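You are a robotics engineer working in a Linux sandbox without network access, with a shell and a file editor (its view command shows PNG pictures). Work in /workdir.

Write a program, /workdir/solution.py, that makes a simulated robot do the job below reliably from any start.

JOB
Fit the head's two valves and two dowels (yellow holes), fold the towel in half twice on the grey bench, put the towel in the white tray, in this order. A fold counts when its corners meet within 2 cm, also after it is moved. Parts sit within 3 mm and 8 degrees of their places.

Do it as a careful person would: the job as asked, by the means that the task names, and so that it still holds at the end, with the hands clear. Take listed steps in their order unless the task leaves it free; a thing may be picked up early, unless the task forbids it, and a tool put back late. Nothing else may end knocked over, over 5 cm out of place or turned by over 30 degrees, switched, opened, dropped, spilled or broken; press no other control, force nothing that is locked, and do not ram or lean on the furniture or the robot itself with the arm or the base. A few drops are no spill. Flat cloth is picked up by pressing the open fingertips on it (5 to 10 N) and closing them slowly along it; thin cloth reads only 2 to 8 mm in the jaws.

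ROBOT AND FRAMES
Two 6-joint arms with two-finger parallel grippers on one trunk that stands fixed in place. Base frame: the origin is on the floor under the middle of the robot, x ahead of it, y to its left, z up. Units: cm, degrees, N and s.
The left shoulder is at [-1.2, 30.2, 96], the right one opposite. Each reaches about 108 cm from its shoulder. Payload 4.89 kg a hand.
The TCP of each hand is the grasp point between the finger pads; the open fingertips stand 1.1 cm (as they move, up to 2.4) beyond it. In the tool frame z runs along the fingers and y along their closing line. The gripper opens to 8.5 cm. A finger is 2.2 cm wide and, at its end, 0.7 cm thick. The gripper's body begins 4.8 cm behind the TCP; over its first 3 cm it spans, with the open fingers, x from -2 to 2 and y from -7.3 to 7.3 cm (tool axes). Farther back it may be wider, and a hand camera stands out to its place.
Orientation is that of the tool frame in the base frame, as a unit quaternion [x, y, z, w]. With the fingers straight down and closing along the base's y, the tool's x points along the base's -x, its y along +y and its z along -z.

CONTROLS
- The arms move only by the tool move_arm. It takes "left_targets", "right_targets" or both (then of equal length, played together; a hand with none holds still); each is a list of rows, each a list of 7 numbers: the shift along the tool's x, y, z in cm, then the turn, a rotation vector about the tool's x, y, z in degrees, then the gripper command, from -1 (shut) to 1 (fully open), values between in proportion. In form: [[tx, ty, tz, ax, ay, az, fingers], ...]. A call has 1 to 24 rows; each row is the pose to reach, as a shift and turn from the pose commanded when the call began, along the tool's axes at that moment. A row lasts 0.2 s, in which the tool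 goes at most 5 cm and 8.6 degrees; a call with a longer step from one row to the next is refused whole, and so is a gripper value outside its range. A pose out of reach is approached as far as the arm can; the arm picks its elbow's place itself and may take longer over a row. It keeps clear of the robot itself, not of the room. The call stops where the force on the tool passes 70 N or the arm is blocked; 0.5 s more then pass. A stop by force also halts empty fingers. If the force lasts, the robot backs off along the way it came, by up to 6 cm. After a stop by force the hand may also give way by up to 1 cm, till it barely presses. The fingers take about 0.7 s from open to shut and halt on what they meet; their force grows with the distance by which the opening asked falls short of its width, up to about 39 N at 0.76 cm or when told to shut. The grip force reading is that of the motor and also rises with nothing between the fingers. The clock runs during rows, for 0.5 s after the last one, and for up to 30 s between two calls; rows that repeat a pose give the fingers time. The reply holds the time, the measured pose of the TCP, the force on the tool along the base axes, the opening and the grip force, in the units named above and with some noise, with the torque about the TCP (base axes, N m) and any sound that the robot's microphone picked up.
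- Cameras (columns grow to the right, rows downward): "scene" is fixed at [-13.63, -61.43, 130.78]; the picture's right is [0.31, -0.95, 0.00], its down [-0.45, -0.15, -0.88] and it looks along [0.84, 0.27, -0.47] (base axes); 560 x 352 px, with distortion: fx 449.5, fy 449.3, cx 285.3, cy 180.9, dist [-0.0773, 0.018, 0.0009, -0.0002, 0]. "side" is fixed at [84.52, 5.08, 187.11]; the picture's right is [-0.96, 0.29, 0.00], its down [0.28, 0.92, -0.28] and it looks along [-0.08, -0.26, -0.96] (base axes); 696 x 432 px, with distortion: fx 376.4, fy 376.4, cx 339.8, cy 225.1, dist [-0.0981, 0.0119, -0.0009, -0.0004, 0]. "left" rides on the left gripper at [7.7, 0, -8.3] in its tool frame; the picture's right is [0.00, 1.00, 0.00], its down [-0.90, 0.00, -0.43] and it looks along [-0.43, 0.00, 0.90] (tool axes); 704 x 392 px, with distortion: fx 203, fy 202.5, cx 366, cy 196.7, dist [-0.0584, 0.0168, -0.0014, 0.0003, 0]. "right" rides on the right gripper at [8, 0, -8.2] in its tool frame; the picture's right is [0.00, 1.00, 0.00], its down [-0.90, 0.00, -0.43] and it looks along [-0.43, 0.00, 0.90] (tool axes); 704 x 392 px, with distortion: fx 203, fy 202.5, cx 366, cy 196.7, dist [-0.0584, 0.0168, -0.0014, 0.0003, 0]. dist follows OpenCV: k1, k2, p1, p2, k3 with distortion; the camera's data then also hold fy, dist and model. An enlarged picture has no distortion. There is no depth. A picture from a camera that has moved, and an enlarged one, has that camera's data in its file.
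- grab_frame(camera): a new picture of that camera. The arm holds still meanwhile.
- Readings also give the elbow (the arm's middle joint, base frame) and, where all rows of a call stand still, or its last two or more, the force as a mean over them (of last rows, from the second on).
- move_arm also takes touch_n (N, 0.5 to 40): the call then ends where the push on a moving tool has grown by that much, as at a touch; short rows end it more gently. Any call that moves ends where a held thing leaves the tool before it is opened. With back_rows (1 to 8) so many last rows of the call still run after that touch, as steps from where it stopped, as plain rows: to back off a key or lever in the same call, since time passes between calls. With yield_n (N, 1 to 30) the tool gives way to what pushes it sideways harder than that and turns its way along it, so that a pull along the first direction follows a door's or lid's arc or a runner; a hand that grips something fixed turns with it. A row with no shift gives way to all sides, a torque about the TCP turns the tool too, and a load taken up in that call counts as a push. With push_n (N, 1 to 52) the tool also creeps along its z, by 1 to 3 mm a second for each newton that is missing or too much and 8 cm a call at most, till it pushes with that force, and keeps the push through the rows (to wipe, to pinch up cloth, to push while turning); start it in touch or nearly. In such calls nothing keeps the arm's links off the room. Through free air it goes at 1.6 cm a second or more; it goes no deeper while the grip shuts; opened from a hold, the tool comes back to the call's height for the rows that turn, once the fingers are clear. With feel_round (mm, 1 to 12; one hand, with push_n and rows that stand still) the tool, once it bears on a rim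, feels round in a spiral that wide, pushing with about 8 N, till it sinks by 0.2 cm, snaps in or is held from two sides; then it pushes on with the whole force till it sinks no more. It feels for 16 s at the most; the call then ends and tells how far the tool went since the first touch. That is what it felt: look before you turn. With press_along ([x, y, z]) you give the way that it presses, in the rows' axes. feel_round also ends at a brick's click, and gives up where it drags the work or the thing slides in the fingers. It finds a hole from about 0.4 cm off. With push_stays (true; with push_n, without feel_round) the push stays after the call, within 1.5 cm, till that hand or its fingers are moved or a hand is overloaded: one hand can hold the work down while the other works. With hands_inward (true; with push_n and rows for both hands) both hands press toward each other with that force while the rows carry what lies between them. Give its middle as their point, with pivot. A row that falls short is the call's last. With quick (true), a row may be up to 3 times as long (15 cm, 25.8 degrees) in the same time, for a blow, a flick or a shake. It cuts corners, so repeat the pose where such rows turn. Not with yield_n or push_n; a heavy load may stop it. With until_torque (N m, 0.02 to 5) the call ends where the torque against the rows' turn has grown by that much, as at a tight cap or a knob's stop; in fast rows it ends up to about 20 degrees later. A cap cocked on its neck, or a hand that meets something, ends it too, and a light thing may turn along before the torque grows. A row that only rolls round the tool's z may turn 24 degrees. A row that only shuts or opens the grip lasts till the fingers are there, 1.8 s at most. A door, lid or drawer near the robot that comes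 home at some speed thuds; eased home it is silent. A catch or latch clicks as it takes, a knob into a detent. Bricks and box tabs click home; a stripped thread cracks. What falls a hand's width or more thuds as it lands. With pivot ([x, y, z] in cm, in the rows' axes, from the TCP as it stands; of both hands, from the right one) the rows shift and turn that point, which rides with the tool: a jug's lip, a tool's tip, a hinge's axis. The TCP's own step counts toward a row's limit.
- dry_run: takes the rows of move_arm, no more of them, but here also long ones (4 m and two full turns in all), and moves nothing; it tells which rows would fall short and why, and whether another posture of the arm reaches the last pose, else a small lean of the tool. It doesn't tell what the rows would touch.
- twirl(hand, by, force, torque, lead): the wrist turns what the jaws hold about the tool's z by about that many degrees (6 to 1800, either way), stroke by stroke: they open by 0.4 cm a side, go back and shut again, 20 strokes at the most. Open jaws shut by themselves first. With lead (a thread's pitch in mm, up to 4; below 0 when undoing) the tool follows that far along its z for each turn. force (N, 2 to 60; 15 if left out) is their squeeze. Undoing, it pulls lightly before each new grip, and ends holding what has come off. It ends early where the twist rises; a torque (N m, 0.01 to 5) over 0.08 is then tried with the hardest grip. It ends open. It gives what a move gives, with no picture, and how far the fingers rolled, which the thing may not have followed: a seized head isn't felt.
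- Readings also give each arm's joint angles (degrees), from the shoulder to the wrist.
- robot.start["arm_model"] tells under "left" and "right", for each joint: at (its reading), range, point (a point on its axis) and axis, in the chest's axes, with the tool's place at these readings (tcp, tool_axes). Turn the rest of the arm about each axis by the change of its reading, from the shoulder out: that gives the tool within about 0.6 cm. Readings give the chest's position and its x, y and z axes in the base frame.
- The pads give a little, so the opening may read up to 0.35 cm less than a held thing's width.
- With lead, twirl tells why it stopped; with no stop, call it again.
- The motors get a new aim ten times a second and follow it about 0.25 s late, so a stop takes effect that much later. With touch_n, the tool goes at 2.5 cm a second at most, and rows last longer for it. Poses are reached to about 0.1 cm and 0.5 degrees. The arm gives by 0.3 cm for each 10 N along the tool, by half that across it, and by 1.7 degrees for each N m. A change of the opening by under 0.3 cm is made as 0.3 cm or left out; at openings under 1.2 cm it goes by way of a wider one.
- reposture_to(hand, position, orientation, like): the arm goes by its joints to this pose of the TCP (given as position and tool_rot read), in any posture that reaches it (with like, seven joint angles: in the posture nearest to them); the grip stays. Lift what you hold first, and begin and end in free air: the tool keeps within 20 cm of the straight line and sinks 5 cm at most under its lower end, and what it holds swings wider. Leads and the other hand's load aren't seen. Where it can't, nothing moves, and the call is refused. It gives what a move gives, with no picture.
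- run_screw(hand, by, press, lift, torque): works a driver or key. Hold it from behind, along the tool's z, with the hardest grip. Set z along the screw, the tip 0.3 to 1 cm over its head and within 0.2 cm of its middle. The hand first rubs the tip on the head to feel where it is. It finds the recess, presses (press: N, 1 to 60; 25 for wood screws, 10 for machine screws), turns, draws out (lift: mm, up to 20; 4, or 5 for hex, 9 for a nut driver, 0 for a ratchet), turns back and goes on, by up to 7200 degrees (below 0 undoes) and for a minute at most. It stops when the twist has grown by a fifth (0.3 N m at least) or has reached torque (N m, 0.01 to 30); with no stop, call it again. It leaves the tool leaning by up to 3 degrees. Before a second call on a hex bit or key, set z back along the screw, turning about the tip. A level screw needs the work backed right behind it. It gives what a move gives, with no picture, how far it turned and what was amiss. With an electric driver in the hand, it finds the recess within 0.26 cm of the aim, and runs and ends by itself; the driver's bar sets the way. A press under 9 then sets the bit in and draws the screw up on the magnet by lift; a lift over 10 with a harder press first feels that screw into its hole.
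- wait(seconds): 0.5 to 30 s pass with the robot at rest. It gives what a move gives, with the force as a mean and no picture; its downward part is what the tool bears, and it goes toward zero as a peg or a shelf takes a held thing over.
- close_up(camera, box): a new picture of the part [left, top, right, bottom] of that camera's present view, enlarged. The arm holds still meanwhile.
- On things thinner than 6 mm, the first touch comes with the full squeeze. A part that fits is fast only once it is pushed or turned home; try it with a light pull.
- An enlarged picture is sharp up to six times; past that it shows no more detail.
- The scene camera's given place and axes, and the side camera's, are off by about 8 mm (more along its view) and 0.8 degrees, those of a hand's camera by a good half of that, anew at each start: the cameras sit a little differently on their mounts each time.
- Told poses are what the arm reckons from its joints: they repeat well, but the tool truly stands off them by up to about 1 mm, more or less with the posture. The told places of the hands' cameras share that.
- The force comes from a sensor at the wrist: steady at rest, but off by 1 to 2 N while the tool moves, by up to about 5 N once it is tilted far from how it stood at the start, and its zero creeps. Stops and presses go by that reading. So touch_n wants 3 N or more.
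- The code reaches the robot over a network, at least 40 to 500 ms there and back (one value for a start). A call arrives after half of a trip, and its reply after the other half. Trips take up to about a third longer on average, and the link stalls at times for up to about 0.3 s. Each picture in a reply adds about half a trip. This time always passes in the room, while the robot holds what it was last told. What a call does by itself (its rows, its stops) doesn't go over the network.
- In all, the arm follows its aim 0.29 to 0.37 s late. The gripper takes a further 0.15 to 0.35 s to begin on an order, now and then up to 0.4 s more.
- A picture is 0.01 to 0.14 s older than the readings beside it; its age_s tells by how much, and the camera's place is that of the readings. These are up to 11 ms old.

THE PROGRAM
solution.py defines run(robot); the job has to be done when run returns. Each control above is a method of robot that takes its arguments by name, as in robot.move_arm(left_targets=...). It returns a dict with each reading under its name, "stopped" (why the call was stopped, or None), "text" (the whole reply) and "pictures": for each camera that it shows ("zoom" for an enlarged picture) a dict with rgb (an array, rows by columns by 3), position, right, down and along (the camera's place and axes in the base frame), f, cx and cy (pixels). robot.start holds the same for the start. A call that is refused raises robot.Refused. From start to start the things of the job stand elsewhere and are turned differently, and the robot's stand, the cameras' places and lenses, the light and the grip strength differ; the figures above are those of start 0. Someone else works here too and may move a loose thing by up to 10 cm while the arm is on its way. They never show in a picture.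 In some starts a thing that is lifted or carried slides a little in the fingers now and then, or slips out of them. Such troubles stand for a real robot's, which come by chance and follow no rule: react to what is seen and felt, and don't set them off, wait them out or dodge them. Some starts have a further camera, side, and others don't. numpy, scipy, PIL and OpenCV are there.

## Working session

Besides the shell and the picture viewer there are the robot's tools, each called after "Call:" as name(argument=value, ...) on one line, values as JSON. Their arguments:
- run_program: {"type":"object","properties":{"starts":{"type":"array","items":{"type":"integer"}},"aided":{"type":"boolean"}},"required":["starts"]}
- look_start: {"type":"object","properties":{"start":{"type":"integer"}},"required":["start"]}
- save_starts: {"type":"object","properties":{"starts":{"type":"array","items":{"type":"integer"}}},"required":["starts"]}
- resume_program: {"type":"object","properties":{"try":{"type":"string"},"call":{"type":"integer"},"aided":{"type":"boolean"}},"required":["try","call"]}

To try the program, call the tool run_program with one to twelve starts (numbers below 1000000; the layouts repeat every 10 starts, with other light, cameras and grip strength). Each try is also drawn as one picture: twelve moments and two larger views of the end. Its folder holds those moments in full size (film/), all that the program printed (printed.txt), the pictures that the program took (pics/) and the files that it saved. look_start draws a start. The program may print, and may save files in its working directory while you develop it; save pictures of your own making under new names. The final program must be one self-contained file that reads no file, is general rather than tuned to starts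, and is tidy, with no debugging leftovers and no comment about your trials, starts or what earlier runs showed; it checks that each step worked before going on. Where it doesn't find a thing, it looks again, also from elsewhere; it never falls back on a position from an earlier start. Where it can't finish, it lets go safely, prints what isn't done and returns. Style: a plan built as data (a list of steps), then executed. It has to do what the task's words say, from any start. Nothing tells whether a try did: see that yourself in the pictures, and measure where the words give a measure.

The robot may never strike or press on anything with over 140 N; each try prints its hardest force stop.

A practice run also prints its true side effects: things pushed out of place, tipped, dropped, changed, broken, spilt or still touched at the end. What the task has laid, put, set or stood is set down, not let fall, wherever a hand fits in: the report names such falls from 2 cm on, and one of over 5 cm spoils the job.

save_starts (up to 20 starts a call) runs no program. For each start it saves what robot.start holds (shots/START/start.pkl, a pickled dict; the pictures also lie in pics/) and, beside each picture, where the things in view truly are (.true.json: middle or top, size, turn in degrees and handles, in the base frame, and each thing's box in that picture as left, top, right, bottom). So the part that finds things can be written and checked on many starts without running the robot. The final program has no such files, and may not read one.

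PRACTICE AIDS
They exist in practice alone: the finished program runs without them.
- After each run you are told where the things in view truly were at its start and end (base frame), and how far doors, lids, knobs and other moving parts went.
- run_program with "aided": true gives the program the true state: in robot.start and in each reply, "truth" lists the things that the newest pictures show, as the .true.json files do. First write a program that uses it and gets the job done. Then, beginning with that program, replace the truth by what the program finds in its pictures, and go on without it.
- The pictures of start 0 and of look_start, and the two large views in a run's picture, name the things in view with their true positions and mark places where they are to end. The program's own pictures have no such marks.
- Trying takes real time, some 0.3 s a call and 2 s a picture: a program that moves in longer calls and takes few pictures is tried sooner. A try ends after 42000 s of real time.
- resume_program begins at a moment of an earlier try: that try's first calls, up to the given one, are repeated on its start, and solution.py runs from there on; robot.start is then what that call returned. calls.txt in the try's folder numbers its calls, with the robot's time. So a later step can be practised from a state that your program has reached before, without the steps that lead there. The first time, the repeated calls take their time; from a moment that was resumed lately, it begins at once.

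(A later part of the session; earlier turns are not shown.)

```bash
cd /workdir && cat src/10_geometry.py src/20_arm.py src/30_view.py src/40_rig.py
```

```text
"""Fits two valves and two dowels into a cylinder head, folds a towel twice and lays it in a tray.

Units are cm, degrees and N. A pose is [x, y, z, lean_x, lean_y, yaw]: the place of the shut
fingertips, how far the fingers point from straight down toward +x and +y, and their roll.
"""
import functools
import itertools
from collections import namedtuple

import cv2
import numpy as np
from scipy import ndimage
from scipy.optimize import least_squares, minimize
from scipy.spatial.transform import Rotation

# ---------------------------------------------------------------- geometry

LEFT, RIGHT = "left", "right"
UP = np.array([0.0, 0.0, 1.0])
FINGERS_DOWN = np.diag([-1.0, 1.0, -1.0])
CUBE = np.array(list(itertools.product((-1.0, 1.0), repeat=3)))
TIP = 2.4
FULL_OPENING = 8.53


class Setback(Exception):
    """A step did not work out."""


class Undone(Setback):
    """What the step before has done no longer holds."""


def unit(v):
    v = np.asarray(v, float)
    return v / max(np.linalg.norm(v), 1e-9)


def length(v):
    return float(np.linalg.norm(v))


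def cross(a, b):
    return np.array([a[1] * b[2] - a[2] * b[1], a[2] * b[0] - a[0] * b[2], a[0] * b[1] - a[1] * b[0]])


def wrap(angle):
    return (angle + 180.0) % 360.0 - 180.0


def bearing(v):
    return float(np.degrees(np.arctan2(v[1], v[0])))


def heading(angle):
    return np.array([np.cos(np.radians(angle)), np.sin(np.radians(angle)), 0.0])


def turn(rotation_vector):
    return cv2.Rodrigues(np.radians(np.asarray(rotation_vector, float)))[0]


def turn_of(matrix):
    return Rotation.from_matrix(matrix).as_rotvec(degrees=True)


def angle_between(a, b):
    return float(np.degrees(np.arctan2(length(cross(a, b)), np.dot(a, b))))


def at_height(points, z):
    points = np.asarray(points, float)[..., :2]
    return np.concatenate([points, np.full(points.shape[:-1] + (1,), float(z))], axis=-1)


def make_pose(place, lean=(0.0, 0.0), yaw=0.0):
    return np.array([*place, *lean[:2], yaw], float)


def shifted(pose, shift):
    return np.r_[pose[:3] + shift, pose[3:]]


def axes_of(pose):
    return turn([pose[4], -pose[3], 0.0]) @ turn([0.0, 0.0, pose[5]]) @ FINGERS_DOWN


def pose_from(place, axes):
    along = axes[:, 2]
    lean = unit(along[:2]) * np.degrees(np.arctan2(length(along[:2]), -along[2]))
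    upright = turn([-lean[1], lean[0], 0.0]) @ axes
    return make_pose(place, lean, bearing(-upright[:, 0]))


def between(start, end, step, angle):
    """The poses after start up to end, at most step cm and angle degrees apart."""
    change = end - start
    count = max(length(change[:3]) / step, 1.2 * length(change[3:]) / angle, 1.0)
    return np.linspace(start, end, int(np.ceil(count)) + 1)[1:]


def climb(score, start, steps, rounds=200):
    """The values near start at which the score is highest, and that score."""
    start, steps = np.asarray(start, float), np.asarray(steps, float)
    simplex = np.vstack([np.zeros(len(start)), np.eye(len(start))])
    fit = minimize(lambda v: -score(start + v * steps), simplex[0], method="Nelder-Mead",
                   options={"initial_simplex": simplex, "xatol": 0.03, "fatol": np.inf, "maxfev": rounds})
    return start + fit.x * steps, -fit.fun


def tip_retreat(opening):
    """How far the fingertips stand behind their shut place at this opening."""
    return 5.7 - np.sqrt(5.7 ** 2 - (opening / 2 - 0.6) ** 2)


# ---------------------------------------------------------------- arms and clearance

class Box:
    """An upright box that the arms keep clear of."""

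    def __init__(self, middle, size, yaw=0.0):
        self.middle, self.half = np.asarray(middle, float), np.asarray(size, float) / 2
        self.yaw, self.axes = yaw, turn([0.0, 0.0, yaw])

    @classmethod
    def spanning(cls, low, high):
        return cls(np.add(low, high) / 2, np.subtract(high, low))

    def corners(self, margin=0.0):
        return self.middle + (CUBE * (self.half + margin)) @ self.axes.T

    def edges(self, eye):
        """For each edge of the top, points on it and its direction."""
        corners = self.corners()[[1, 3, 7, 5]]
        return [(np.linspace(a, b, 22)[2:-2], unit(b - a)) for a, b in zip(corners, np.roll(corners, -1, axis=0))]

    def distance(self, points):
        beyond = np.abs((points - self.middle) @ self.axes) - self.half
        return np.linalg.norm(np.maximum(beyond, 0), axis=-1) + np.minimum(beyond.max(axis=-1), 0)


class Tray(Box):
    """A box that is open at the top."""

    WALL, FLOOR = 0.6, 0.4

    def distance(self, points):
        hollow = Box(self.middle + (50 + self.FLOOR) * UP, 2 * (self.half + [-self.WALL, -self.WALL, 50]), self.yaw)
        return np.maximum(super().distance(points), -hollow.distance(points))


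@functools.cache
def hand_spheres(opening):
    """Spheres (x, y, z, radius) that cover the hand, in tool axes from the shut fingertips."""
    end, gap = -tip_retreat(opening), opening / 2
    spheres = [(0, 0, z, 4.6) for z in (-14, -17, -20, -23)] + [(0, 0, -28, 5.8)]
    spheres += [(-4.2, 0, -11.8, 2.6), (-4.2, 0, -13.8, 2.6), (8.2, 0.7, -12.4, 2.8), (8.2, -0.7, -12.4, 2.8)]
    for side in (-1, 1):
        spheres += [(x, side * (gap + 0.35), end - 0.35, 0.4) for x in (-0.75, 0, 0.75)]
        spheres += [(x, side * (gap + 0.65), end - z, 0.7) for x in (-0.5, 0.5) for z in (1.4, 2.4, 3.4)]
        spheres += [(x * width, side * (gap + y), end - z, 0.7) for x in (-1, 0, 1)
                    for width, y, z in ((1.4, 0.75, 4.45), (0.7, 1.6, 4.7), (0.85, 2.5, 5.1))]
        joint = np.array([0, side * (gap + 2.1), end - 6.5, 1.75])
        knuckle = np.array([0, side * (5.4 + 0.1 * opening), -9.3 - 0.2 * opening, 1.9])
        spheres += [*np.linspace(joint, knuckle, 4), (0, side * 1.5, -9.5, 2.7)]
    return np.array(spheres, float)


class Arm:
    """Kinematics of one arm in its elbow-up, wrist-down posture."""

    def __init__(self, model, chest):
        points, axes = np.array(model["point"]), np.array(model["axis"])
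        self.base = points[0] + chest
        self.offset = (points[5] - points[0]) @ axes[1]
        self.forearm_offset = (points[4] - points[0]) @ axes[1]
        self.upper = length(cross(points[3] - points[1], axes[1]))
        self.fore = length(points[4] - points[3])
        self.wrist = abs((points[6] - points[5]) @ axes[5])
        self.hand = abs((np.array(model["tcp"]) - points[5]) @ axes[6]) + TIP
        self.load = np.zeros((0, 4))

    def solve(self, pose):
        """Spheres that cover the arm's links, the roll of the last joint and the arm's bearing."""
        axes = axes_of(pose)
        centre = pose[:3] - self.hand * axes[:, 2] - self.base
        radius = length(centre[:2])
        if radius < 25:
            return None
        aim = bearing(centre) - np.degrees(np.arcsin(self.offset / radius))
        out, side = heading(aim), heading(aim + 90)
        link = cross(side, axes[:, 2])
        if length(link) < 0.35:
            return None
        link = unit(link)
        wrist = centre + self.wrist * link - self.offset * side
        span = length(wrist)
        if not 25 < span < self.upper + self.fore - 1.0:
            return None
        along = (self.upper ** 2 - self.fore ** 2 + span ** 2) / (2 * span)
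        elbow = along * wrist / span + np.sqrt(self.upper ** 2 - along ** 2) * cross(wrist / span, side)
        pitch = (np.arctan2((wrist - elbow) @ -UP, (wrist - elbow) @ out) + np.arctan2(link @ -UP, link @ -out))
        if link @ out > 0.5 or np.degrees(pitch) > 179:
            return None
        inward = np.sign(self.offset) * side
        spheres = [(*(p + self.forearm_offset * side), 5.0) for p in np.linspace(elbow, wrist, 8)]
        spheres += [(*(wrist - 0.5 * inward), 5.1), (*(wrist + 7 * inward), 5.0), (*elbow, 8.0)]
        spheres += [(*(centre + k * link), 5.3) for k in (5.0, self.wrist + 1.5)]
        spheres = np.array(spheres) + [*self.base, 0.0]
        roll = np.degrees(np.arctan2(link @ axes[:, 1], link @ axes[:, 0]))
        return spheres, roll, aim

    def unwound(self, pose):
        """The same pose, with the yaw that lies within the last joint's range."""
        solved = self.solve(pose)
        if solved is None:
            return pose
        near = solved[1] + solved[2]
        return np.r_[pose[:5], near + wrap(pose[5] - near)]

    def spheres(self, pose, opening):
        """Spheres that cover the hand, its load and the arm, or None where the pose is out of reach."""
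        solved = self.solve(pose)
        if solved is None or abs(solved[1]) > 168 or abs(pose[5] - solved[1] - solved[2]) > 120:
            return None
        hand = np.vstack([hand_spheres(round(opening, 1)), self.load])
        hand[:, :3] = pose[:3] + hand[:, :3] @ axes_of(pose).T
        return np.vstack([hand, solved[0]])

    def clearance(self, pose, opening, obstacles):
        """The least room to spare, of which parts far from the fingertips need more."""
        spheres = self.spheres(pose, opening)
        if spheres is None:
            return -100.0
        radii = spheres[:, 3] + np.minimum(0.025 * np.linalg.norm(spheres[:, :3] - pose[:3], axis=1), 0.6)
        return min(float((thing.distance(spheres[:, :3]) - radii).min()) for thing in obstacles)


class Spheres:
    """An obstacle that is made up of spheres."""

    def __init__(self, spheres):
        self.spheres = np.asarray(spheres, float)

    def distance(self, points):
        apart = np.linalg.norm(points[..., None, :] - self.spheres[:, :3], axis=-1)
        return (apart - self.spheres[:, 3]).min(axis=-1)


# ---------------------------------------------------------------- pictures

class View:
    """A picture with its camera; mount is the camera's shift and turn from its told place."""

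    def __init__(self, picture, mount=np.zeros(6), hidden=()):
        self.picture, self.hidden = picture, hidden
        self.rgb = np.asarray(picture["rgb"])
        left, _, right = np.linalg.svd(np.array([picture[k] for k in ("right", "down", "along")]).T)
        self.place = np.asarray(picture["position"]) + left @ right @ mount[:3]
        self.axes = left @ right @ turn(mount[3:])
        self.focal = np.array([picture["f"], picture.get("fy") or picture["f"]])
        self.centre = np.array([picture["cx"], picture["cy"]])
        self.dist = np.zeros(5) if picture.get("dist") is None else np.asarray(picture["dist"], float)

    def project(self, points):
        local = (np.asarray(points, float) - self.place) @ self.axes
        depth = np.maximum(local[..., 2], 1e-3)
        x, y = np.clip(local[..., 0] / depth, -9, 9), np.clip(local[..., 1] / depth, -9, 9)
        k1, k2, p1, p2, k3 = self.dist
        r2 = x * x + y * y
        radial = 1 + r2 * (k1 + r2 * (k2 + r2 * k3))
        bent = [x * radial + 2 * p1 * x * y + p2 * (r2 + 2 * x * x),
                y * radial + p1 * (r2 + 2 * y * y) + 2 * p2 * x * y]
        return np.stack(bent, axis=-1) * self.focal + self.centre

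    def rays(self, pixels):
        plain = (np.asarray(pixels, float).reshape(-1, 1, 2) - self.centre) / self.focal
        plain = cv2.undistortPoints(plain, np.eye(3), self.dist)[:, 0]
        return at_height(plain, 1.0) @ self.axes.T

    def on_level(self, pixels, z):
        rays = self.rays(pixels)
        return self.place + rays * ((z - self.place[2]) / rays[:, 2:])

    def sample(self, image, points):
        """The image's values where the points show; zero outside of it."""
        pixels = self.project(points).astype(np.float32)
        grid = pixels.reshape(-1, pixels.shape[-2], 2)
        values = cv2.remap(image, grid[..., 0], grid[..., 1], cv2.INTER_LINEAR)
        return values.reshape(pixels.shape[:-1] + image.shape[2:])

    def smooth(self, sigma):
        return cv2.GaussianBlur(self.rgb.astype(np.float32), (0, 0), sigma)

    def open_part(self):
        """An image that is 1 where the robot is not in the way."""
        mask = np.ones(self.rgb.shape[:2], np.float32)
        for corners in self.hidden:
            if ((corners - self.place) @ self.axes[:, 2]).min() > 0.3:
                pixels = np.clip(self.project(corners), -5000, 5000).astype(np.int32)
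                cv2.fillConvexPoly(mask, cv2.convexHull(pixels), 0.0)
        return mask


class Chart:
    """A level grid of places, rows along x and columns along y, with scale cells per cm."""

    def __init__(self, low, high, scale):
        self.low, self.scale = np.asarray(low[:2], float), scale
        xs, ys = (np.arange(low[k], high[k], 1 / scale) for k in (0, 1))
        self.places = np.stack(np.meshgrid(xs, ys, indexing="ij"), axis=-1)

    def draw(self, view, image, z):
        return view.sample(image, at_height(self.places, z))

    def place(self, cells):
        """The places of cells that are given as (column, row)."""
        return self.low + np.asarray(cells, float)[..., ::-1] / self.scale

    def cell(self, places):
        return ((np.asarray(places, float)[..., :2] - self.low) * self.scale)[..., ::-1]


# ---------------------------------------------------------------- the robot

HUBS = {LEFT: (62.0, 5.0), RIGHT: (62.0, -42.0)}
CAREFUL_BELOW = 86.0


def finger_outlines(opening):
    """Corner sets, in tool axes from the shut fingertips, of what a hand's camera sees of it."""
    end, gap = -tip_retreat(opening), opening / 2
    parts = [list(itertools.product((-2.2, 2.2), (-4.2, 4.2), (-7.0, -9.5)))]
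    for side in (-1, 1):
        pad = [(gap - 0.15, end + 0.2), (gap + 0.9, end + 0.2), (gap + 1.5, end - 0.6),
               (gap + 1.6, end - 4.2), (gap - 0.15, end - 4.2)]
        links = [(gap - 0.2, end - 3.7), (gap + 3.3, end - 4.2), (7.3, -9.0), (0.8, -9.0)]
        parts.append([(x, side * y, z) for x in (-1.3, 1.3) for y, z in pad])
        parts.append([(x, side * y, z) for x in (-2.1, 2.1) for y, z in links])
    return [np.array(part, float) for part in parts]


def exposure(poses):
    """How long a way takes, weighted by how far a load would fall and how near to the bench's front edge."""
    path = np.vstack([between(a, b, 4.0, 8.0) for a, b in zip(poses, poses[1:])])
    height, inside = path[:, 2] - BENCH, path[:, 0] - BENCH_LOW[0]
    return np.sum(0.02 * height + 1 / (1 + np.exp((inside - 3 - 0.6 * height) / 3)))


def low_ways(start, goal):
    """Ways that keep low till they are well over the bench."""
    for ahead, aside, lift, rise in itertools.product((0, 6, 12, 20), (-4, 0, 4, 10, 20), (0, 3.5), (0, 6, 12)):
        inland = shifted(start, (ahead, aside, lift))
        top = max(inland[2] + rise, goal[2])
        for shares, short in itertools.product(((0, 0), (0, 1), (0.12, 0.12), (0.5, 0.7), (1, 1)), (0.0, 0.3)):
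            low, high = start[3:] + np.outer(shares, (goal - start)[3:])
            yield [shifted(start, lift * UP), np.r_[inland[:3], low], np.r_[inland[:2], top, high],
                   np.r_[goal[:2] + short * (inland - goal)[:2], top, goal[3:]], goal]


class Rig:
    """The robot's controls in terms of poses in the base frame."""

    def __init__(self, robot):
        self.robot, self.state = robot, robot.start
        chest = np.array(robot.start["chest position"], float)
        self.arms = {hand: Arm(robot.start["arm_model"][hand], chest) for hand in (LEFT, RIGHT)}
        self.asked = {hand: self.opening(hand) for hand in self.arms}
        self.mounts = {hand: np.zeros(6) for hand in self.arms}
        self.obstacles = {}

    def call(self, control, **arguments):
        reply = getattr(self.robot, control)(**arguments)
        if "left_position" in reply and "right_position" in reply:
            self.state = reply
        return reply

    def tool(self, hand):
        axes = Rotation.from_quat(self.state[hand + "_tool_rot"]).as_matrix()
        return np.array(self.state[hand + "_position"], float), axes

    def pose(self, hand):
        tcp, axes = self.tool(hand)
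        return self.arms[hand].unwound(pose_from(tcp + TIP * axes[:, 2], axes))

    def opening(self, hand):
        return float(self.state[hand + "_opening"])

    def force(self, hand):
        return np.array(self.state[hand + "_contact_force"], float)

    def row(self, hand, pose, opening):
        tcp, axes = self.tool(hand)
        goal = axes_of(pose)
        shift = axes.T @ (pose[:3] - TIP * goal[:, 2] - tcp)
        fingers = np.clip(2 * opening / FULL_OPENING - 1, -1, 1)
        return [round(float(v), 4) for v in (*shift, *turn_of(axes.T @ goal), fingers)]

    def play(self, paths, openings=None, **options):
        """Runs through one pose a row, for one hand or both. Tells why it stopped early, or None."""
        count = len(next(iter(paths.values())))
        calls = -(-count // 22)
        for part in np.array_split(np.arange(count), calls):
            targets = {}
            for hand, path in paths.items():
                widths = (openings or {}).get(hand, [self.asked[hand]] * count)
                targets[hand + "_targets"] = [self.row(hand, path[k], widths[k]) for k in part]
                self.asked[hand] = widths[part[-1]]
            reply = self.call("move_arm", **targets, **options)
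            stopped = reply["stopped"] or next((key for key in reply if "out of reach" in key), None)
            if stopped:
                return stopped
        return None

    def path(self, hand, poses, step=4.0, angle=8.0):
        stations = [self.pose(hand)] + [self.arms[hand].unwound(pose) for pose in poses]
        return np.vstack([between(a, b, step, angle) for a, b in zip(stations, stations[1:])])

    def move(self, hand, *poses, step=4.0, angle=8.0, **options):
        """Goes straight from pose to pose."""
        return self.play({hand: self.path(hand, poses, step, angle)}, **options)

    def move_both(self, goals, step=3.0, angle=8.0, **options):
        """Takes the hands through their lists of poses in step with each other."""
        paths = {hand: [self.pose(hand)] for hand in goals}
        for poses in zip(*goals.values()):
            ends = {hand: self.arms[hand].unwound(pose) for hand, pose in zip(goals, poses)}
            count = max(len(between(paths[hand][-1], ends[hand], step, angle)) for hand in goals)
            for hand, path in paths.items():
                path.extend(np.linspace(path[-1], ends[hand], count + 1)[1:])
        return self.play({hand: path[1:] for hand, path in paths.items()}, **options)

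    def shift(self, hand, by, **options):
        return self.move(hand, shifted(self.pose(hand), np.asarray(by, float)), **options)

    def grip(self, hand, opening, rows=1, **options):
        """Sets the opening in so many even steps and tells what it then reads."""
        widths = [*np.linspace(self.opening(hand), opening, rows + 1)[1:], opening]
        self.play({hand: [self.pose(hand)] * len(widths)}, {hand: widths}, **options)
        return self.opening(hand)

    def stand(self, hand, rows, **options):
        return self.play({hand: [self.pose(hand)] * rows}, **options)

    def surroundings(self, hand, without=()):
        """All that this hand and its arm keep clear of, the other arm included."""
        things = [thing for name, thing in self.obstacles.items() if name not in without]
        other = LEFT if hand == RIGHT else RIGHT
        spheres = self.arms[other].spheres(self.pose(other), self.opening(other))
        if spheres is not None and other not in without:
            things.append(Spheres(spheres + [0, 0, 0, 0.5]))
        return things

    def clearance(self, hand, pose, opening, without=()):
        arm = self.arms[hand]
        return arm.clearance(arm.unwound(pose), opening, self.surroundings(hand, without))

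    def route(self, hand, goal, opening):
        """Of some simple ways to the goal that keep clear of everything, the shortest or the safest for a load."""
        arm, things = self.arms[hand], self.surroundings(hand)
        start, goal = self.pose(hand), arm.unwound(goal)
        margins = [np.clip(arm.clearance(pose, opening, things) - 0.2, -9.0, 2.0) for pose in (start, goal)]
        if margins[1] < -0.2:
            raise Setback(f"the {hand} hand has no room at {np.round(goal[:3])}")

        @functools.cache
        def is_clear(a, b):
            for pose in between(np.array(a), np.array(b), 2.0, 6.0)[::-1]:
                needed = min(2.0, *(margin + 0.1 * length(pose[:2] - end[:2])
                                    for margin, end in zip(margins, (start, goal))))
                if arm.clearance(pose, opening, things) < needed:
                    return False
            return True

        def withdrawn(pose, rise, inward=0.0, leaning=1.0):
            return make_pose([*(pose[:2] + inward * (HUBS[hand] - pose[:2])), pose[2] + rise],
                             leaning * pose[3:5], pose[5])

        ways = [[goal]]
        for manner in itertools.product((0, 5, 12, 22), (0.0, 0.25, 0.6, 1.0, (1.0, 0.0)), (1.0, 0.0)):
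            first, last = withdrawn(start, *manner), withdrawn(goal, *manner)
            ways += [[first, goal], [last, goal], [(first + last) / 2, goal], [first, last, goal]]
            ways.append([withdrawn(start, manner[0]), first, last, withdrawn(goal, manner[0]), goal])
        ways.sort(key=lambda way: sum(length(b[:3] - a[:3]) + 1 for a, b in zip([start] + way, way)))
        if len(arm.load):
            ways = sorted([*ways, *low_ways(start, goal)], key=lambda way: exposure([start, *way]))
        for way in ways:
            if all(is_clear(tuple(a), tuple(b)) for a, b in zip([start] + way, way)):
                return way
        raise Setback(f"the {hand} hand has no clear way to {np.round(goal[:3])}")

    def unwind(self, hand):
        """Rolls the hand back a little if its last joint is near an end of its range."""
        roll = self.state[hand + "_joint angles"][-1] * (1 if hand == LEFT else -1)
        if abs(roll) > 168:
            self.play({hand: self.pose(hand) - np.outer([7, 14, 21], [0, 0, 0, 0, 0, np.sign(roll)])})

    def travel(self, hand, goal, opening=None):
        """Goes to a pose through free air, feeling its way where it comes down among the things on the bench."""
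        self.unwind(hand)
        path = self.path(hand, self.route(hand, goal, max(self.opening(hand), opening or 0.0)))
        if opening is not None:
            self.asked[hand] = opening
        free = 1 + max(np.flatnonzero((path[:, 2] > CAREFUL_BELOW) | (path[:, 0] < BENCH_LOW[0])), default=len(path))
        stopped = self.play({hand: path[:free]})
        if not stopped and free < len(path):
            stopped = self.play({hand: path[free:]}, touch_n=12)
        if stopped or length(self.pose(hand)[:3] - goal[:3]) > 1.0:
            raise Setback(f"the {hand} hand did not arrive ({stopped or 'out of reach'})")

    def view(self, camera, picture):
        hidden = []
        for hand, arm in self.arms.items():
            pose, opening = self.pose(hand), self.opening(hand)
            spheres = arm.spheres(pose, opening)
            if hand == camera:
                hidden += [pose[:3] + part @ axes_of(pose).T for part in finger_outlines(opening)]
            elif spheres is not None:
                hidden += [sphere[:3] + 0.85 * sphere[3] * CUBE for sphere in spheres]
        return View(picture, self.mounts.get(camera, np.zeros(6)), hidden)

    def look(self, camera):
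        return self.view(camera, self.call("grab_frame", camera=camera)["pictures"][camera])

    def lens(self, hand, pose):
        """The view, without a new picture, that a hand's camera has at a pose."""
        start, picture = self.robot.start, dict(self.robot.start["pictures"][hand])
        axes = axes_of(pose)
        change = axes @ Rotation.from_quat(start[hand + "_tool_rot"]).as_matrix().T
        offset = np.subtract(picture["position"], start[hand + "_position"])
        picture.update({k: change @ picture[k] for k in ("right", "down", "along")})
        picture["position"] = pose[:3] - TIP * axes[:, 2] + change @ offset
        return View(picture, self.mounts[hand])

    def share_seen(self, hand, pose, points):
        """The share of the points that a hand's camera sees at a pose, past its fingers and their load."""
        load = np.vstack([sphere[:3] + sphere[3] * CUBE for sphere in self.arms[hand].load])
        lens = self.lens(hand, pose)
        lens.hidden = [pose[:3] + part @ axes_of(pose).T for part in [load, *finger_outlines(self.opening(hand))]]
        return lens.sample(lens.open_part(), points).mean()

    def zoom(self, hand, place, radius):
        """An enlarged picture of what lies within the radius of a place."""
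        lens = self.lens(hand, self.pose(hand))
        pixels = lens.project(place + radius * np.vstack([lens.axes.T, -lens.axes.T]))
        size = np.array(lens.rgb.shape[1::-1])
        low = np.clip(pixels.min(axis=0), 0, size - 40)
        high = np.clip(pixels.max(axis=0), low + 40, size)
        reply = self.call("close_up", camera=hand, box=[int(v) for v in (*low, *high)])
        return self.view(hand, reply["pictures"]["zoom"])

    def facing(self, hand, place, distance, lean, yaw, off_axis=(0.0, 0.0)):
        """The pose at which a hand's camera has the place at this distance and off its axis."""
        lens = self.lens(hand, make_pose((0, 0, 0), lean, yaw))
        return make_pose(place - lens.place - distance * lens.axes @ unit([*off_axis, 1.0]), lean, yaw)

    def inspect(self, hand, points, distance, wish, unlike=(), rise=0.25):
        """An enlarged picture of the points, from where they are in sight along about the wished way."""
        place = points.mean(axis=0)
        choices = []
        for lean_x, lean_y, yaw in itertools.product(range(-15, 46, 10), range(-35, 36, 10), range(-120, 121, 30)):
            pose = self.facing(hand, place, distance, (lean_x, lean_y), yaw, (0.0, -rise))
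            eye = self.lens(hand, pose).place
            way = unit(place - eye)
            sight = points[:, None] - np.arange(1.5, 13, 0.8)[:, None] * way
            hidden = np.any([thing.distance(sight) < 0.1 for thing in self.obstacles.values()
                             if isinstance(thing, Box)], axis=(0, 2)).mean()
            alike = sum(max(0.0, 0.5 - length(way - unit(place - view.place))) for view in unlike)
            effort = 0.002 * length(pose[3:] - self.pose(hand)[3:])
            choices.append((length(way - unit(wish)) + 2 * hidden + 2 * alike + effort, pose))
        self.travel(hand, self.first_free(hand, choices, self.opening(hand), 1.2))
        return self.zoom(hand, place, np.linalg.norm(points - place, axis=1).max() + 1.5)

    def first_free(self, hand, choices, opening, room):
        """Of pairs of cost and pose, the cheapest pose that has this much room."""
        for _, pose in sorted(choices, key=lambda choice: choice[0]):
            if self.clearance(hand, pose, opening) > room:
                return pose
        raise Setback(f"the {hand} hand has no room")
```

```bash
cd /workdir && cat src/50_head.py src/52_boxes.py src/54_parts.py src/56_scene.py
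```

```text
# ---------------------------------------------------------------- finding the head

BENCH = 73.0
DECK = BENCH + 10.03
RING_RADIUS, RING_SPACING = 0.815, 9.08


def circle(centre, radius, count=48):
    """Points on level circles, one row of them for each radius."""
    return centre + np.multiply.outer(radius, np.array([heading(a) for a in np.arange(count) * 360 / count]))


def fit_circle(points):
    """The centre, radius and scatter of points on a level circle."""
    flat = points[:, :2]
    *centre, rest = np.linalg.lstsq(np.c_[2 * flat, np.ones(len(flat))], (flat ** 2).sum(axis=1), rcond=None)[0]
    radii = np.linalg.norm(flat - centre, axis=1)
    return np.array([*centre, points[0, 2]]), radii.mean(), radii.std()


def outlines(mask, least=1):
    found = cv2.findContours(mask.astype(np.uint8), cv2.RETR_EXTERNAL, cv2.CHAIN_APPROX_NONE)[0]
    return sorted((line[:, 0] for line in found if len(line) >= least), key=cv2.contourArea, reverse=True)


def yellowness(view):
    """How yellow each pixel is, and whether it is as yellow as the rings round the dowel holes."""
    image = view.smooth(0.8)
    yellow = np.minimum(image[..., 0], 1.15 * image[..., 1]) - image[..., 2]
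    return yellow, (yellow > 0.36 * image.max(axis=2)) & (yellow > 14)


def yellow_rings(view):
    """The centre and the outer edge's pixels of each yellow ring that shows whole."""
    yellow, mask = yellowness(view)
    rings = []
    for line in outlines(mask, 16):
        hull = cv2.convexHull(line)[:, 0]
        if len(hull) < 6:
            continue
        centre, radius, scatter = fit_circle(view.on_level(hull, DECK))
        if abs(radius - RING_RADIUS) > 0.17 or scatter > 0.06:
            continue
        radii = np.linspace(radius - 0.15, radius + 0.2, 36)
        values = view.sample(yellow, circle(centre, radii))
        values = values - values[-4:].mean(axis=0)
        inside = np.clip(values / np.maximum(values[:4].mean(axis=0), 1), 0, 1).sum(axis=0)
        edge = centre + circle(np.zeros(3), 1.0) * (radii[0] + 0.01 * (inside - 0.5))[:, None]
        rings.append((centre, view.project(edge)))
    return rings


def ring_pair(rings, slack):
    pairs = [pair for pair in itertools.combinations(rings, 2)
             if abs(length(pair[0][0] - pair[1][0]) - RING_SPACING) < slack]
    return pairs[0] if pairs else None


def fit_rings(views, holes):
    """The places of the two dowel holes and the camera's mount with which the views agree best."""
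    seen = [(view.picture, k, edge) for view in views for centre, edge in yellow_rings(view)
            for k, hole in enumerate(holes) if length(centre - hole) < 3.5]
    if min(sum(k == hole for _, k, _ in seen) for hole in (0, 1)) < 4:
        raise Setback("the yellow holes do not show")

    def misfit(values):
        errors = [np.linalg.norm(View(picture, values[4:]).on_level(edge, DECK)[:, :2] - values[2 * k:2 * k + 2], axis=1)
                  - RING_RADIUS for picture, k, edge in seen]
        return np.concatenate([*errors, 0.05 * values[4:], [20 * (length(values[:2] - values[2:4]) - RING_SPACING)]])

    fit = least_squares(misfit, np.r_[holes[0][:2], holes[1][:2], np.zeros(6)], loss="soft_l1", f_scale=0.03)
    note("calibrated", None, len(seen), fit.x, np.percentile(np.abs(fit.fun), [50, 95]) * 10)
    if np.percentile(np.abs(fit.fun), 95) > 0.2:
        raise Setback("the views of the yellow holes disagree")
    return at_height(fit.x[:4].reshape(2, 2), DECK), fit.x[4:]


class Head:
    """The cylinder head. Its measures are given in the frame of its two yellow holes."""

    BORES = {"big guide": (1.055, -0.985, -4.0), "small guide": (-1.305, 0.905, -4.0),
             "first hole": (-RING_SPACING / 2, 0.0, 0.0), "second hole": (RING_SPACING / 2, 0.0, 0.0)}
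    BOLT_HOLES = ((0.25, -5.0, 0.0), (-0.9, 4.9, 0.0))

    def __init__(self, holes):
        self.holes, self.middle = holes, holes.mean(axis=0)
        self.yaw = bearing(holes[1] - holes[0])

    @classmethod
    def seen_in(cls, views, holes):
        """Of the two ways round that the head may lie, the one whose bolt holes are dark."""
        def contrast(head):
            values = [view.sample(view.smooth(1.0)[..., 1], circle(head.place(hole), [0.3, 0.8]))
                      for view in views for hole in cls.BOLT_HOLES]
            return np.mean([np.log((outer + 10) / (inner + 10)) * (inner > 0) * (outer > 0) for inner, outer in values])

        return max((cls(holes), cls(holes[::-1])), key=contrast)

    def followed(self, view):
        """The head as the view shows it near its known place, or None if it is not there."""
        blur = 0.09 * view.focal[0] / length(self.middle - view.place)
        yellow = cv2.GaussianBlur(yellowness(view)[1].astype(np.float32), (0, 0), blur)

        def moved(values):
            return self.middle + [*values[:2], 0.0] + (self.holes - self.middle) @ turn(10 * values[2] * UP).T

        def overlap(values):
            rings = [view.sample(yellow, circle(hole, RING_RADIUS + np.array([-0.09, 0.09]))) for hole in moved(values)]
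            return np.mean([inner - outer for inner, outer in rings]) - 0.1 * length(values)

        values, score = climb(overlap, np.zeros(3), np.full(3, 0.1))
        return Head(moved(values)) if score > 0.17 else None

    def place(self, local):
        return self.middle + turn(self.yaw * UP) @ local

    def mouth(self, bore):
        return self.place(self.BORES[bore])

    def boxes(self):
        return {"head": Box(self.place((-0.25, 0.6, -5.0)), (17.8, 17.5, 10.0), self.yaw - 125.2),
                "pipe": Box(self.place((7.6, -6.8, -6.0)), (3.4, 4.4, 8.0), self.yaw - 125.2)}


# ---------------------------------------------------------------- finding the block and the tray

BENCH_LOW, BENCH_HIGH = np.array([57.3, -74.5]), np.array([109.6, 16.8])
BLOCK_SIZE, TRAY_SIZE = (14.0, 5.0, 3.6), (28.0, 21.5, 2.8)


def warmth(view):
    """How much redder than the picture's greys each pixel is: wood is warm, the towel is cold."""
    image = view.smooth(0.7) + 3
    ratio = np.log(image[..., 0] / image[..., 2])
    greys = ratio[(np.abs(ratio) < 0.3) & (image[..., 1] > 25)]
    return ratio - np.float32(np.percentile(greys, 30) if len(greys) else 0)


def woodness(view):
    return np.clip((warmth(view) - 0.42) / 0.12, -1, 1) * view.open_part()


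def blueness(view):
    return np.clip((-warmth(view) - 0.3) / 0.1, -1, 1) * view.open_part()


def whiteness(view):
    shade, free = np.log(view.smooth(0.7).min(axis=2) + 3), view.open_part()
    chart = Chart(BENCH_LOW, BENCH_HIGH, 1)
    on_bench = chart.draw(view, shade, BENCH)[chart.draw(view, free * (np.abs(warmth(view)) < 0.4), BENCH) > 0.99]
    if len(on_bench) < 50:
        return 0 * free
    return np.clip((shade - np.float32(np.percentile(on_bench, 45)) - 0.25) / 0.1, -1, 1) * free


def find_box(views, likeness, size):
    """The box of this size on the bench whose outline best encloses what looks like it, or None."""
    marks = [likeness(view) for view in views]
    chart = Chart(BENCH_LOW - 3, BENCH_HIGH - [0, 10], 3)
    drawn = np.array([chart.draw(view, mark, BENCH + size[2]) for view, mark in zip(views, marks)])
    agreed = (drawn.sum(axis=0) > 0.3 * np.abs(drawn).sum(axis=0) + 0.1).astype(np.uint8)
    lines = outlines(cv2.morphologyEx(agreed, cv2.MORPH_OPEN, np.ones((7, 7), np.uint8)))
    if not lines or cv2.contourArea(lines[0]) < 0.3 * size[0] * size[1] * chart.scale ** 2:
        return None
    middle, _, yaw = cv2.minAreaRect(chart.place(lines[0]).astype(np.float32))
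    sums = [np.cumsum(np.pad(mark, 1), axis=1) for mark in marks]

    def box(values):
        return Box((*values[:2], BENCH + size[2] / 2), size, values[2])

    def enclosed(values):
        total = 0.0
        for view, running in zip(views, sums):
            hull = cv2.convexHull(view.project(box(values).corners()).astype(np.float32))[:, 0] + [0.5, 1]
            line = np.vstack([np.linspace(a, b, 40) for a, b in zip(hull, np.roll(hull, -1, axis=0))])
            along = ndimage.map_coordinates(running, ((line[1:] + line[:-1]) / 2).T[::-1], order=1, mode="nearest")
            total += along @ np.diff(line[:, 1])
        return total

    fits = [climb(enclosed, (*middle, yaw + quarter), (0.6, 0.6, 3.0)) for quarter in (0, 90)]
    return box(max(fits, key=lambda fit: fit[1])[0])


def find_tray(views):
    tray = find_box(views, whiteness, TRAY_SIZE)
    for blur in (0.4, 0.15) if tray else ():
        tray, _ = Edges(views, tray.middle, blur, None).fit(
            lambda values: Tray((*values[:2], BENCH + TRAY_SIZE[2] / 2), TRAY_SIZE, values[2]),
            (*tray.middle[:2], tray.yaw), (2 * blur, 2 * blur, 4 * blur))
    return tray


def find_heap(views):
    """A box round all that is blue."""
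    chart = Chart(BENCH_LOW, BENCH_HIGH, 2)
    votes = sum(chart.draw(view, blueness(view), BENCH + 1) for view in views)
    lines = outlines(votes > 0.5)
    if not lines:
        raise Setback("the towel is not to be seen")
    middle, size, yaw = cv2.minAreaRect(chart.place(lines[0]).astype(np.float32))
    return Box((*middle, BENCH + 2.0), (*size, 4.0), yaw)


# ---------------------------------------------------------------- finding valves and dowels

Kind = namedtuple("Kind", "name length top_radius radius shank sunk")
BIG_VALVE = Kind("big valve", 7.8, 1.365, 0.275, 1.5, 5.15)
SMALL_VALVE = Kind("small valve", 7.8, 1.165, 0.275, 1.35, 5.2)
DOWEL = Kind("dowel", 2.0, 0.45, 0.45, 0.1, 0.8)
VALVES = (BIG_VALVE, SMALL_VALVE)


class Part:
    """A valve or a dowel: the middle of its upper end and the way from there to its tip."""

    def __init__(self, kind, top, axis):
        self.kind, self.top, self.axis = kind, np.asarray(top, float), unit(axis)
        self.middle, self.tip = self.at(kind.length / 2), self.at(kind.length)

    @classmethod
    def lying(cls, kind, place, yaw, level=BENCH):
        """The part as it rests on its side, on its tip or on the bench's front edge."""
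        way = heading(yaw)
        borne = np.clip((place[0] - BENCH_LOW[0] - 0.2) / max(-way[0], 1e-3), 3.0, 7.7)
        slope = (kind.top_radius - kind.radius) / borne
        return cls(kind, at_height(place, level + kind.top_radius), way - slope * UP)

    def at(self, depth):
        return self.top + np.multiply.outer(depth, self.axis)

    def carried(self, start, end):
        """The part after the hand that holds it has gone from one pose to another."""
        change = axes_of(end) @ axes_of(start).T
        return Part(self.kind, end[:3] + change @ (self.top - start[:3]), change @ self.axis)

    def across(self, eye):
        side = unit(cross(self.axis, self.middle - eye))
        return side, cross(side, self.axis)

    def spheres(self):
        kind, (side, far) = self.kind, self.across(self.middle + [1.0, 2.0, 9.0])
        ring = circle(np.zeros(3), kind.top_radius - kind.radius, 10)[:, :2] @ [side, far]
        points = np.vstack([self.at(np.arange(0.3, kind.length, 0.6)), self.at(0.2) + ring])
        return np.c_[points, np.full(len(points), kind.radius)]

    def edges(self, eye):
        """For the shank, the top and the tip, points on the edges that show from the eye and their directions."""
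        kind, (side, far) = self.kind, self.across(eye)
        shank = self.at(np.linspace(kind.shank, kind.length - 0.2, 10))
        outward, around = COMPASS @ [side, far], COMPASS @ [far, -side]
        end = slice(3, 10) if (self.tip - eye) @ self.axis < 0 else slice(15, 22)
        return [(np.vstack([shank + kind.radius * side, shank - kind.radius * side]), self.axis),
                (self.at(0.02) + kind.top_radius * outward, around),
                (self.tip + 0.95 * kind.radius * outward[end], around[end])]


COMPASS = circle(np.zeros(3), 1.0, 24)[:, :2]


def edge_field(shade, sigma, free):
    """For each pixel the cosine and sine of twice its gradient's angle, faded where it is weak, and whether it counts."""
    right, down = (cv2.Sobel(shade, -1, *order) * (sigma / 8) for order in ((1, 0), (0, 1)))
    weight = free / ((right ** 2 + down ** 2).mean(axis=2) + 0.015 ** 2)
    return np.dstack([(right ** 2 - down ** 2).mean(axis=2) * weight, (2 * right * down).mean(axis=2) * weight, free])


class Edges:
    """The edges in some views, at a blur in cm as seen at a place; weights tell how much a thing's edges count."""

    def __init__(self, views, place, blur, weights=(1.0, 1.0, 0.2)):
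        self.views, self.weights, self.fields = views, weights, []
        for view in views:
            sigma = max(0.8, blur * view.focal[0] / length(place - view.place))
            self.fields.append(edge_field(np.log(view.smooth(sigma) + 12), sigma, view.open_part()))

    def agreement(self, thing):
        """How well each of a thing's edges shows, from -1 to 1."""
        sums = []
        for view, field in zip(self.views, self.fields):
            edges = thing.edges(view.place)
            points = np.vstack([points for points, _ in edges])
            x, y = (view.project(np.vstack([points + 0.02 * way for points, way in edges])) - view.project(points)).T
            values = view.sample(field, points)
            match = (values[:, 0] * (y * y - x * x) - values[:, 1] * 2 * x * y) / (x * x + y * y + 1e-12)
            firsts = np.cumsum([0] + [len(points) for points, _ in edges[:-1]])
            sums.append(np.add.reduceat([match, values[:, 2] + 0.3 / len(self.views)], firsts, axis=1))
        return np.divide(*np.sum(sums, axis=0))

    def score(self, thing):
        agreement = self.agreement(thing)
        weights = np.ones(len(agreement)) if self.weights is None else np.array(self.weights)
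        return (2 * np.average(agreement, weights=weights) + agreement[weights >= 1].min()) / 3

    def fit(self, make, start, steps):
        values, score = climb(lambda values: self.score(make(values)), start, steps)
        return make(values), score

    def fit_lying(self, part, step):
        level = part.top[2] - part.kind.top_radius
        return self.fit(lambda values: Part.lying(part.kind, values, values[2], level),
                        (*part.top[:2], bearing(part.axis)), (step, step, 120 * step / part.kind.length))

    def fit_standing(self, part, step):
        return self.fit(lambda values: Part(part.kind, at_height(values, part.top[2]), -UP), part.top[:2], (step, step))


def shanks(views, kind, level, support, count=24):
    """The middles and bearings of pairs of edges on a level surface that look like the shank of this kind."""
    chart = Chart(BENCH_LOW - [6, 2], BENCH_HIGH, 8)
    field = np.zeros(3)
    for view in views:
        shade = chart.draw(view, np.log(view.smooth(0.6) + 12), level + 0.6)
        free = ndimage.binary_erosion(chart.draw(view, view.open_part(), level + 0.6) > 0.99, iterations=2)
        field = field + edge_field(cv2.GaussianBlur(shade, (0, 0), 0.6), 1.0, free)
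    field = field[..., :2] / (field[..., 2:] + 0.7)
    offsets, span = Chart((-9, -9), (9.1, 9.1), chart.scale).places, 0.85 * (kind.length - kind.shank)
    answers, yaws = [], np.arange(0, 180, 4.0)
    for yaw in yaws:
        match = (field @ heading(-2 * yaw)[:2]).astype(np.float32)
        along, off = np.abs(offsets @ heading(yaw)[:2]), offsets @ heading(yaw + 90)[:2]
        course = (along < span / 2) - 0.6 * (np.abs(along - span / 2 - 2.5 - span / 4) < span / 4)
        lines = [np.exp(-((off - side * 0.9 * kind.radius) / 0.12) ** 2) * course for side in (-1, 1)]
        answers.append(np.minimum(*(cv2.filter2D(match, -1, line / line.clip(0).sum(), borderType=cv2.BORDER_CONSTANT)
                                    for line in lines)))
    best, found = np.max(answers, axis=0), []
    if support:
        best[support.distance(at_height(chart.places, BENCH + 0.2)) > 0] = 0
    while len(found) < count and best.max() > 0.1:
        cell = np.unravel_index(best.argmax(), best.shape)
        found.append((chart.places[cell], yaws[np.argmax([answer[cell] for answer in answers])]))
        best[np.linalg.norm(chart.places - chart.places[cell], axis=-1) < 0.6 * span] = 0
    return found


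def find_lying(views, kind, level, support=None):
    """The parts like this kind that may lie on a level surface, with their scores, best first."""
    found = []
    edges = Edges(views, at_height((BENCH_LOW + BENCH_HIGH) / 2, level), 0.1)
    for (middle, yaw), flip in itertools.product(shanks(views, kind, level, support), (0, 180)):
        guesses = [Part.lying(kind, middle - share * kind.length * heading(yaw + flip)[:2], yaw + flip, level)
                   for share in np.arange(0.3, 0.9, 0.03)]
        part, score = edges.fit_lying(max(guesses, key=edges.score), 0.2)
        if np.all((BENCH_LOW + 0.3 < part.top[:2]) & (part.top[:2] < BENCH_HIGH - 0.3)):
            found.append((part, score))
    distinct = []
    for part, score in sorted(found, key=lambda fit: -fit[1]):
        if all(Spheres(other.spheres()).distance(part.spheres()[:, :3]).min() > 0.1 for other, _ in distinct):
            distinct.append((part, score))
    return distinct


# ---------------------------------------------------------------- the scene

ROOM = {"bench": Box.spanning((*BENCH_LOW, 0), (*BENCH_HIGH, BENCH)),
        "side wall": Box.spanning((-50, -100, 0), (130, -75, 250)),
        "back wall": Box.spanning((110, -100, 0), (130, 100, 250)),
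        "shelf": Box.spanning((69.7, 20, 0), (115, 120, 200))}
REST = {LEFT: make_pose((42, 20, 100)), RIGHT: make_pose((50, -50, 105))}
LOOKOUTS = np.array([(58, -52, 104, 15, 0, 0), (66, -64, 100, 0, -18, 90), (88, -64, 100, 12, -18, 90),
                     (88, -38, 104, 12, 0, 0), (74, -22, 106, 10, 5, 0), (74, -52, 104, 0, -10, 0)], float)
RING_VIEWS = ((28, (25, 0), 0, (0, -0.2)), (20, (25, 0), 0, (0.6, -0.3)), (20, (25, 0), 0, (-0.6, -0.3)),
              (20, (5, 15), 70, (0, -0.2)), (20, (5, -15), -70, (0, -0.2)), (19, (-8, 0), 0, (0, -0.45)))
PEGS = [(along, across, 3.8) for along in (-4.8, 4.8) for across in (-1.7, 1.7)]


class Scene:
    """What has been seen of the things on the bench."""

    def __init__(self, rig):
        self.rig, self.head, self.views = rig, None, []
        self.loose, self.fitted, self.in_fingers, self.misses = [], {}, None, 0
        self.towel, self.folds, self.facing, self.spreads = None, None, 180, 0
        rig.obstacles.update(ROOM)

    def held(self):
        """The part in the right hand, where it is now."""
        return self.in_fingers and self.in_fingers[0].carried(self.in_fingers[1], self.rig.pose(RIGHT))

    def note_held(self, part):
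        pose = self.rig.pose(RIGHT)
        self.in_fingers = part and (part, pose)
        spheres = part.spheres() if part else np.zeros((0, 4))
        self.rig.arms[RIGHT].load = np.c_[(spheres[:, :3] - pose[:3]) @ axes_of(pose), spheres[:, 3]]

    def overview(self, pose):
        self.rig.travel(RIGHT, pose, opening=0.0)
        lens = self.rig.lens(RIGHT, pose)
        box = [*(lens.centre - [1.0, 0.9] * lens.focal), *(lens.centre + [1.0, 0.22] * lens.focal)]
        reply = self.rig.call("close_up", camera=RIGHT, box=[max(int(v), 0) for v in box])
        return self.rig.view(RIGHT, reply["pictures"]["zoom"])

    def note_head(self, head):
        self.head = head
        self.rig.obstacles.update(head.boxes())
        for bore, kind in self.fitted.items():
            self.rig.obstacles[bore] = Spheres(self.seated(kind, bore).spheres())

    def seated(self, kind, bore):
        return Part(kind, self.head.mouth(bore) + (kind.length - kind.sunk) * UP, -UP)

    def calibrate(self):
        """Finds the head, and from several views of its rings how the right camera sits on its hand."""
        rig = self.rig
        pair = next(filter(None, (ring_pair(yellow_rings(self.overview(pose)), 1.0) for pose in LOOKOUTS)), None)
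        if pair is None:
            raise Setback("the head's yellow holes are not to be seen")
        holes = np.array([centre for centre, _ in pair])
        middle, views = holes.mean(axis=0), []
        rig.obstacles["head"] = Box(middle - 5 * UP, (26, 26, 10))
        for distance, lean, yaw, off_axis in RING_VIEWS:
            pose = rig.facing(RIGHT, middle, distance, lean, yaw, off_axis)
            if rig.clearance(RIGHT, pose, 0.0) > 1.0:
                rig.travel(RIGHT, pose)
                views.append(rig.zoom(RIGHT, middle, 6.2))
        holes, rig.mounts[RIGHT] = fit_rings(views, holes)
        self.note_head(Head.seen_in([View(view.picture, rig.mounts[RIGHT]) for view in views], holes))

    def follow_head(self):
        """Checks that the head is where it was, and looks for it if it is not. Gives the view that shows it."""
        rig = self.rig
        view = rig.zoom(RIGHT, self.head.middle, 6.2)
        head = self.head.followed(view)
        for pose in [rig.facing(RIGHT, self.head.middle, 30, (0, 0), 0, (0, -0.4)), *LOOKOUTS]:
            if head:
                break
            pair = ring_pair(yellow_rings(self.overview(pose)), 0.5)
            if pair:
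                holes = at_height([centre for centre, _ in pair], self.head.middle[2])
                view = rig.inspect(RIGHT, circle(holes.mean(axis=0), 5.0, 4), 24, -UP)
                head = Head.seen_in([view], holes).followed(view)
        if not head:
            raise Setback("the head is not to be seen")
        self.note_head(head)
        return view

    def look_round(self):
        """Looks over the bench from several sides."""
        if self.head is None:
            self.calibrate()
        self.views = [self.overview(pose) for pose in LOOKOUTS]
        self.follow_head()
        return self.views

    def survey(self):
        """Notes what stands on the bench and is in the arms' way."""
        obstacles = self.rig.obstacles
        self.look_round()
        views = self.views_past("head", "pipe")
        block, tray = find_box(views, woodness, BLOCK_SIZE), find_tray(views)
        if block is None or tray is None:
            raise Setback("the block or the tray is not to be seen")
        obstacles.update(block=block, tray=tray, towel=find_heap(views))
        edges = Edges(views, block.middle, 0.06)
        fits = [edges.fit_standing(Part(DOWEL, block.middle + block.axes @ peg, -UP), 0.15) for peg in PEGS]
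        self.loose = [part for part, score in sorted(fits, key=lambda fit: -fit[1]) if score > 0.27]

    def views_past(self, *names):
        """The views of the last survey with these things blotted out."""
        hidden = [self.rig.obstacles[name].corners(0.1) for name in names]
        return [View(view.picture, self.rig.mounts[RIGHT], view.hidden + hidden) for view in self.views]

    def lying(self, kind):
        """The parts of about this kind that the last survey shows on the bench, best first."""
        found = find_lying(self.views_past("head", "pipe", "towel", "block", "tray"), kind, BENCH)
        for part, score in found[:4]:
            note("guess", part, score)
        return [part for part, score in found[:4] if score > 0.25]

    def strayed(self, kind):
        """The parts of about this kind that the last survey shows on top of other things."""
        for name, level in (("tray", BENCH + Tray.FLOOR), ("head", DECK), ("block", BENCH + BLOCK_SIZE[2])):
            for part, score in find_lying(self.views, kind, level, self.rig.obstacles[name])[:2]:
                if score > 0.3:
                    yield part

    def avoid_all_but(self, part):
        self.loose = [other for other in self.loose if length(other.middle - part.middle) > 1.5]
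        self.rig.obstacles["loose"] = Spheres(np.vstack([np.zeros((1, 4)), *(other.spheres() for other in self.loose)]))
```

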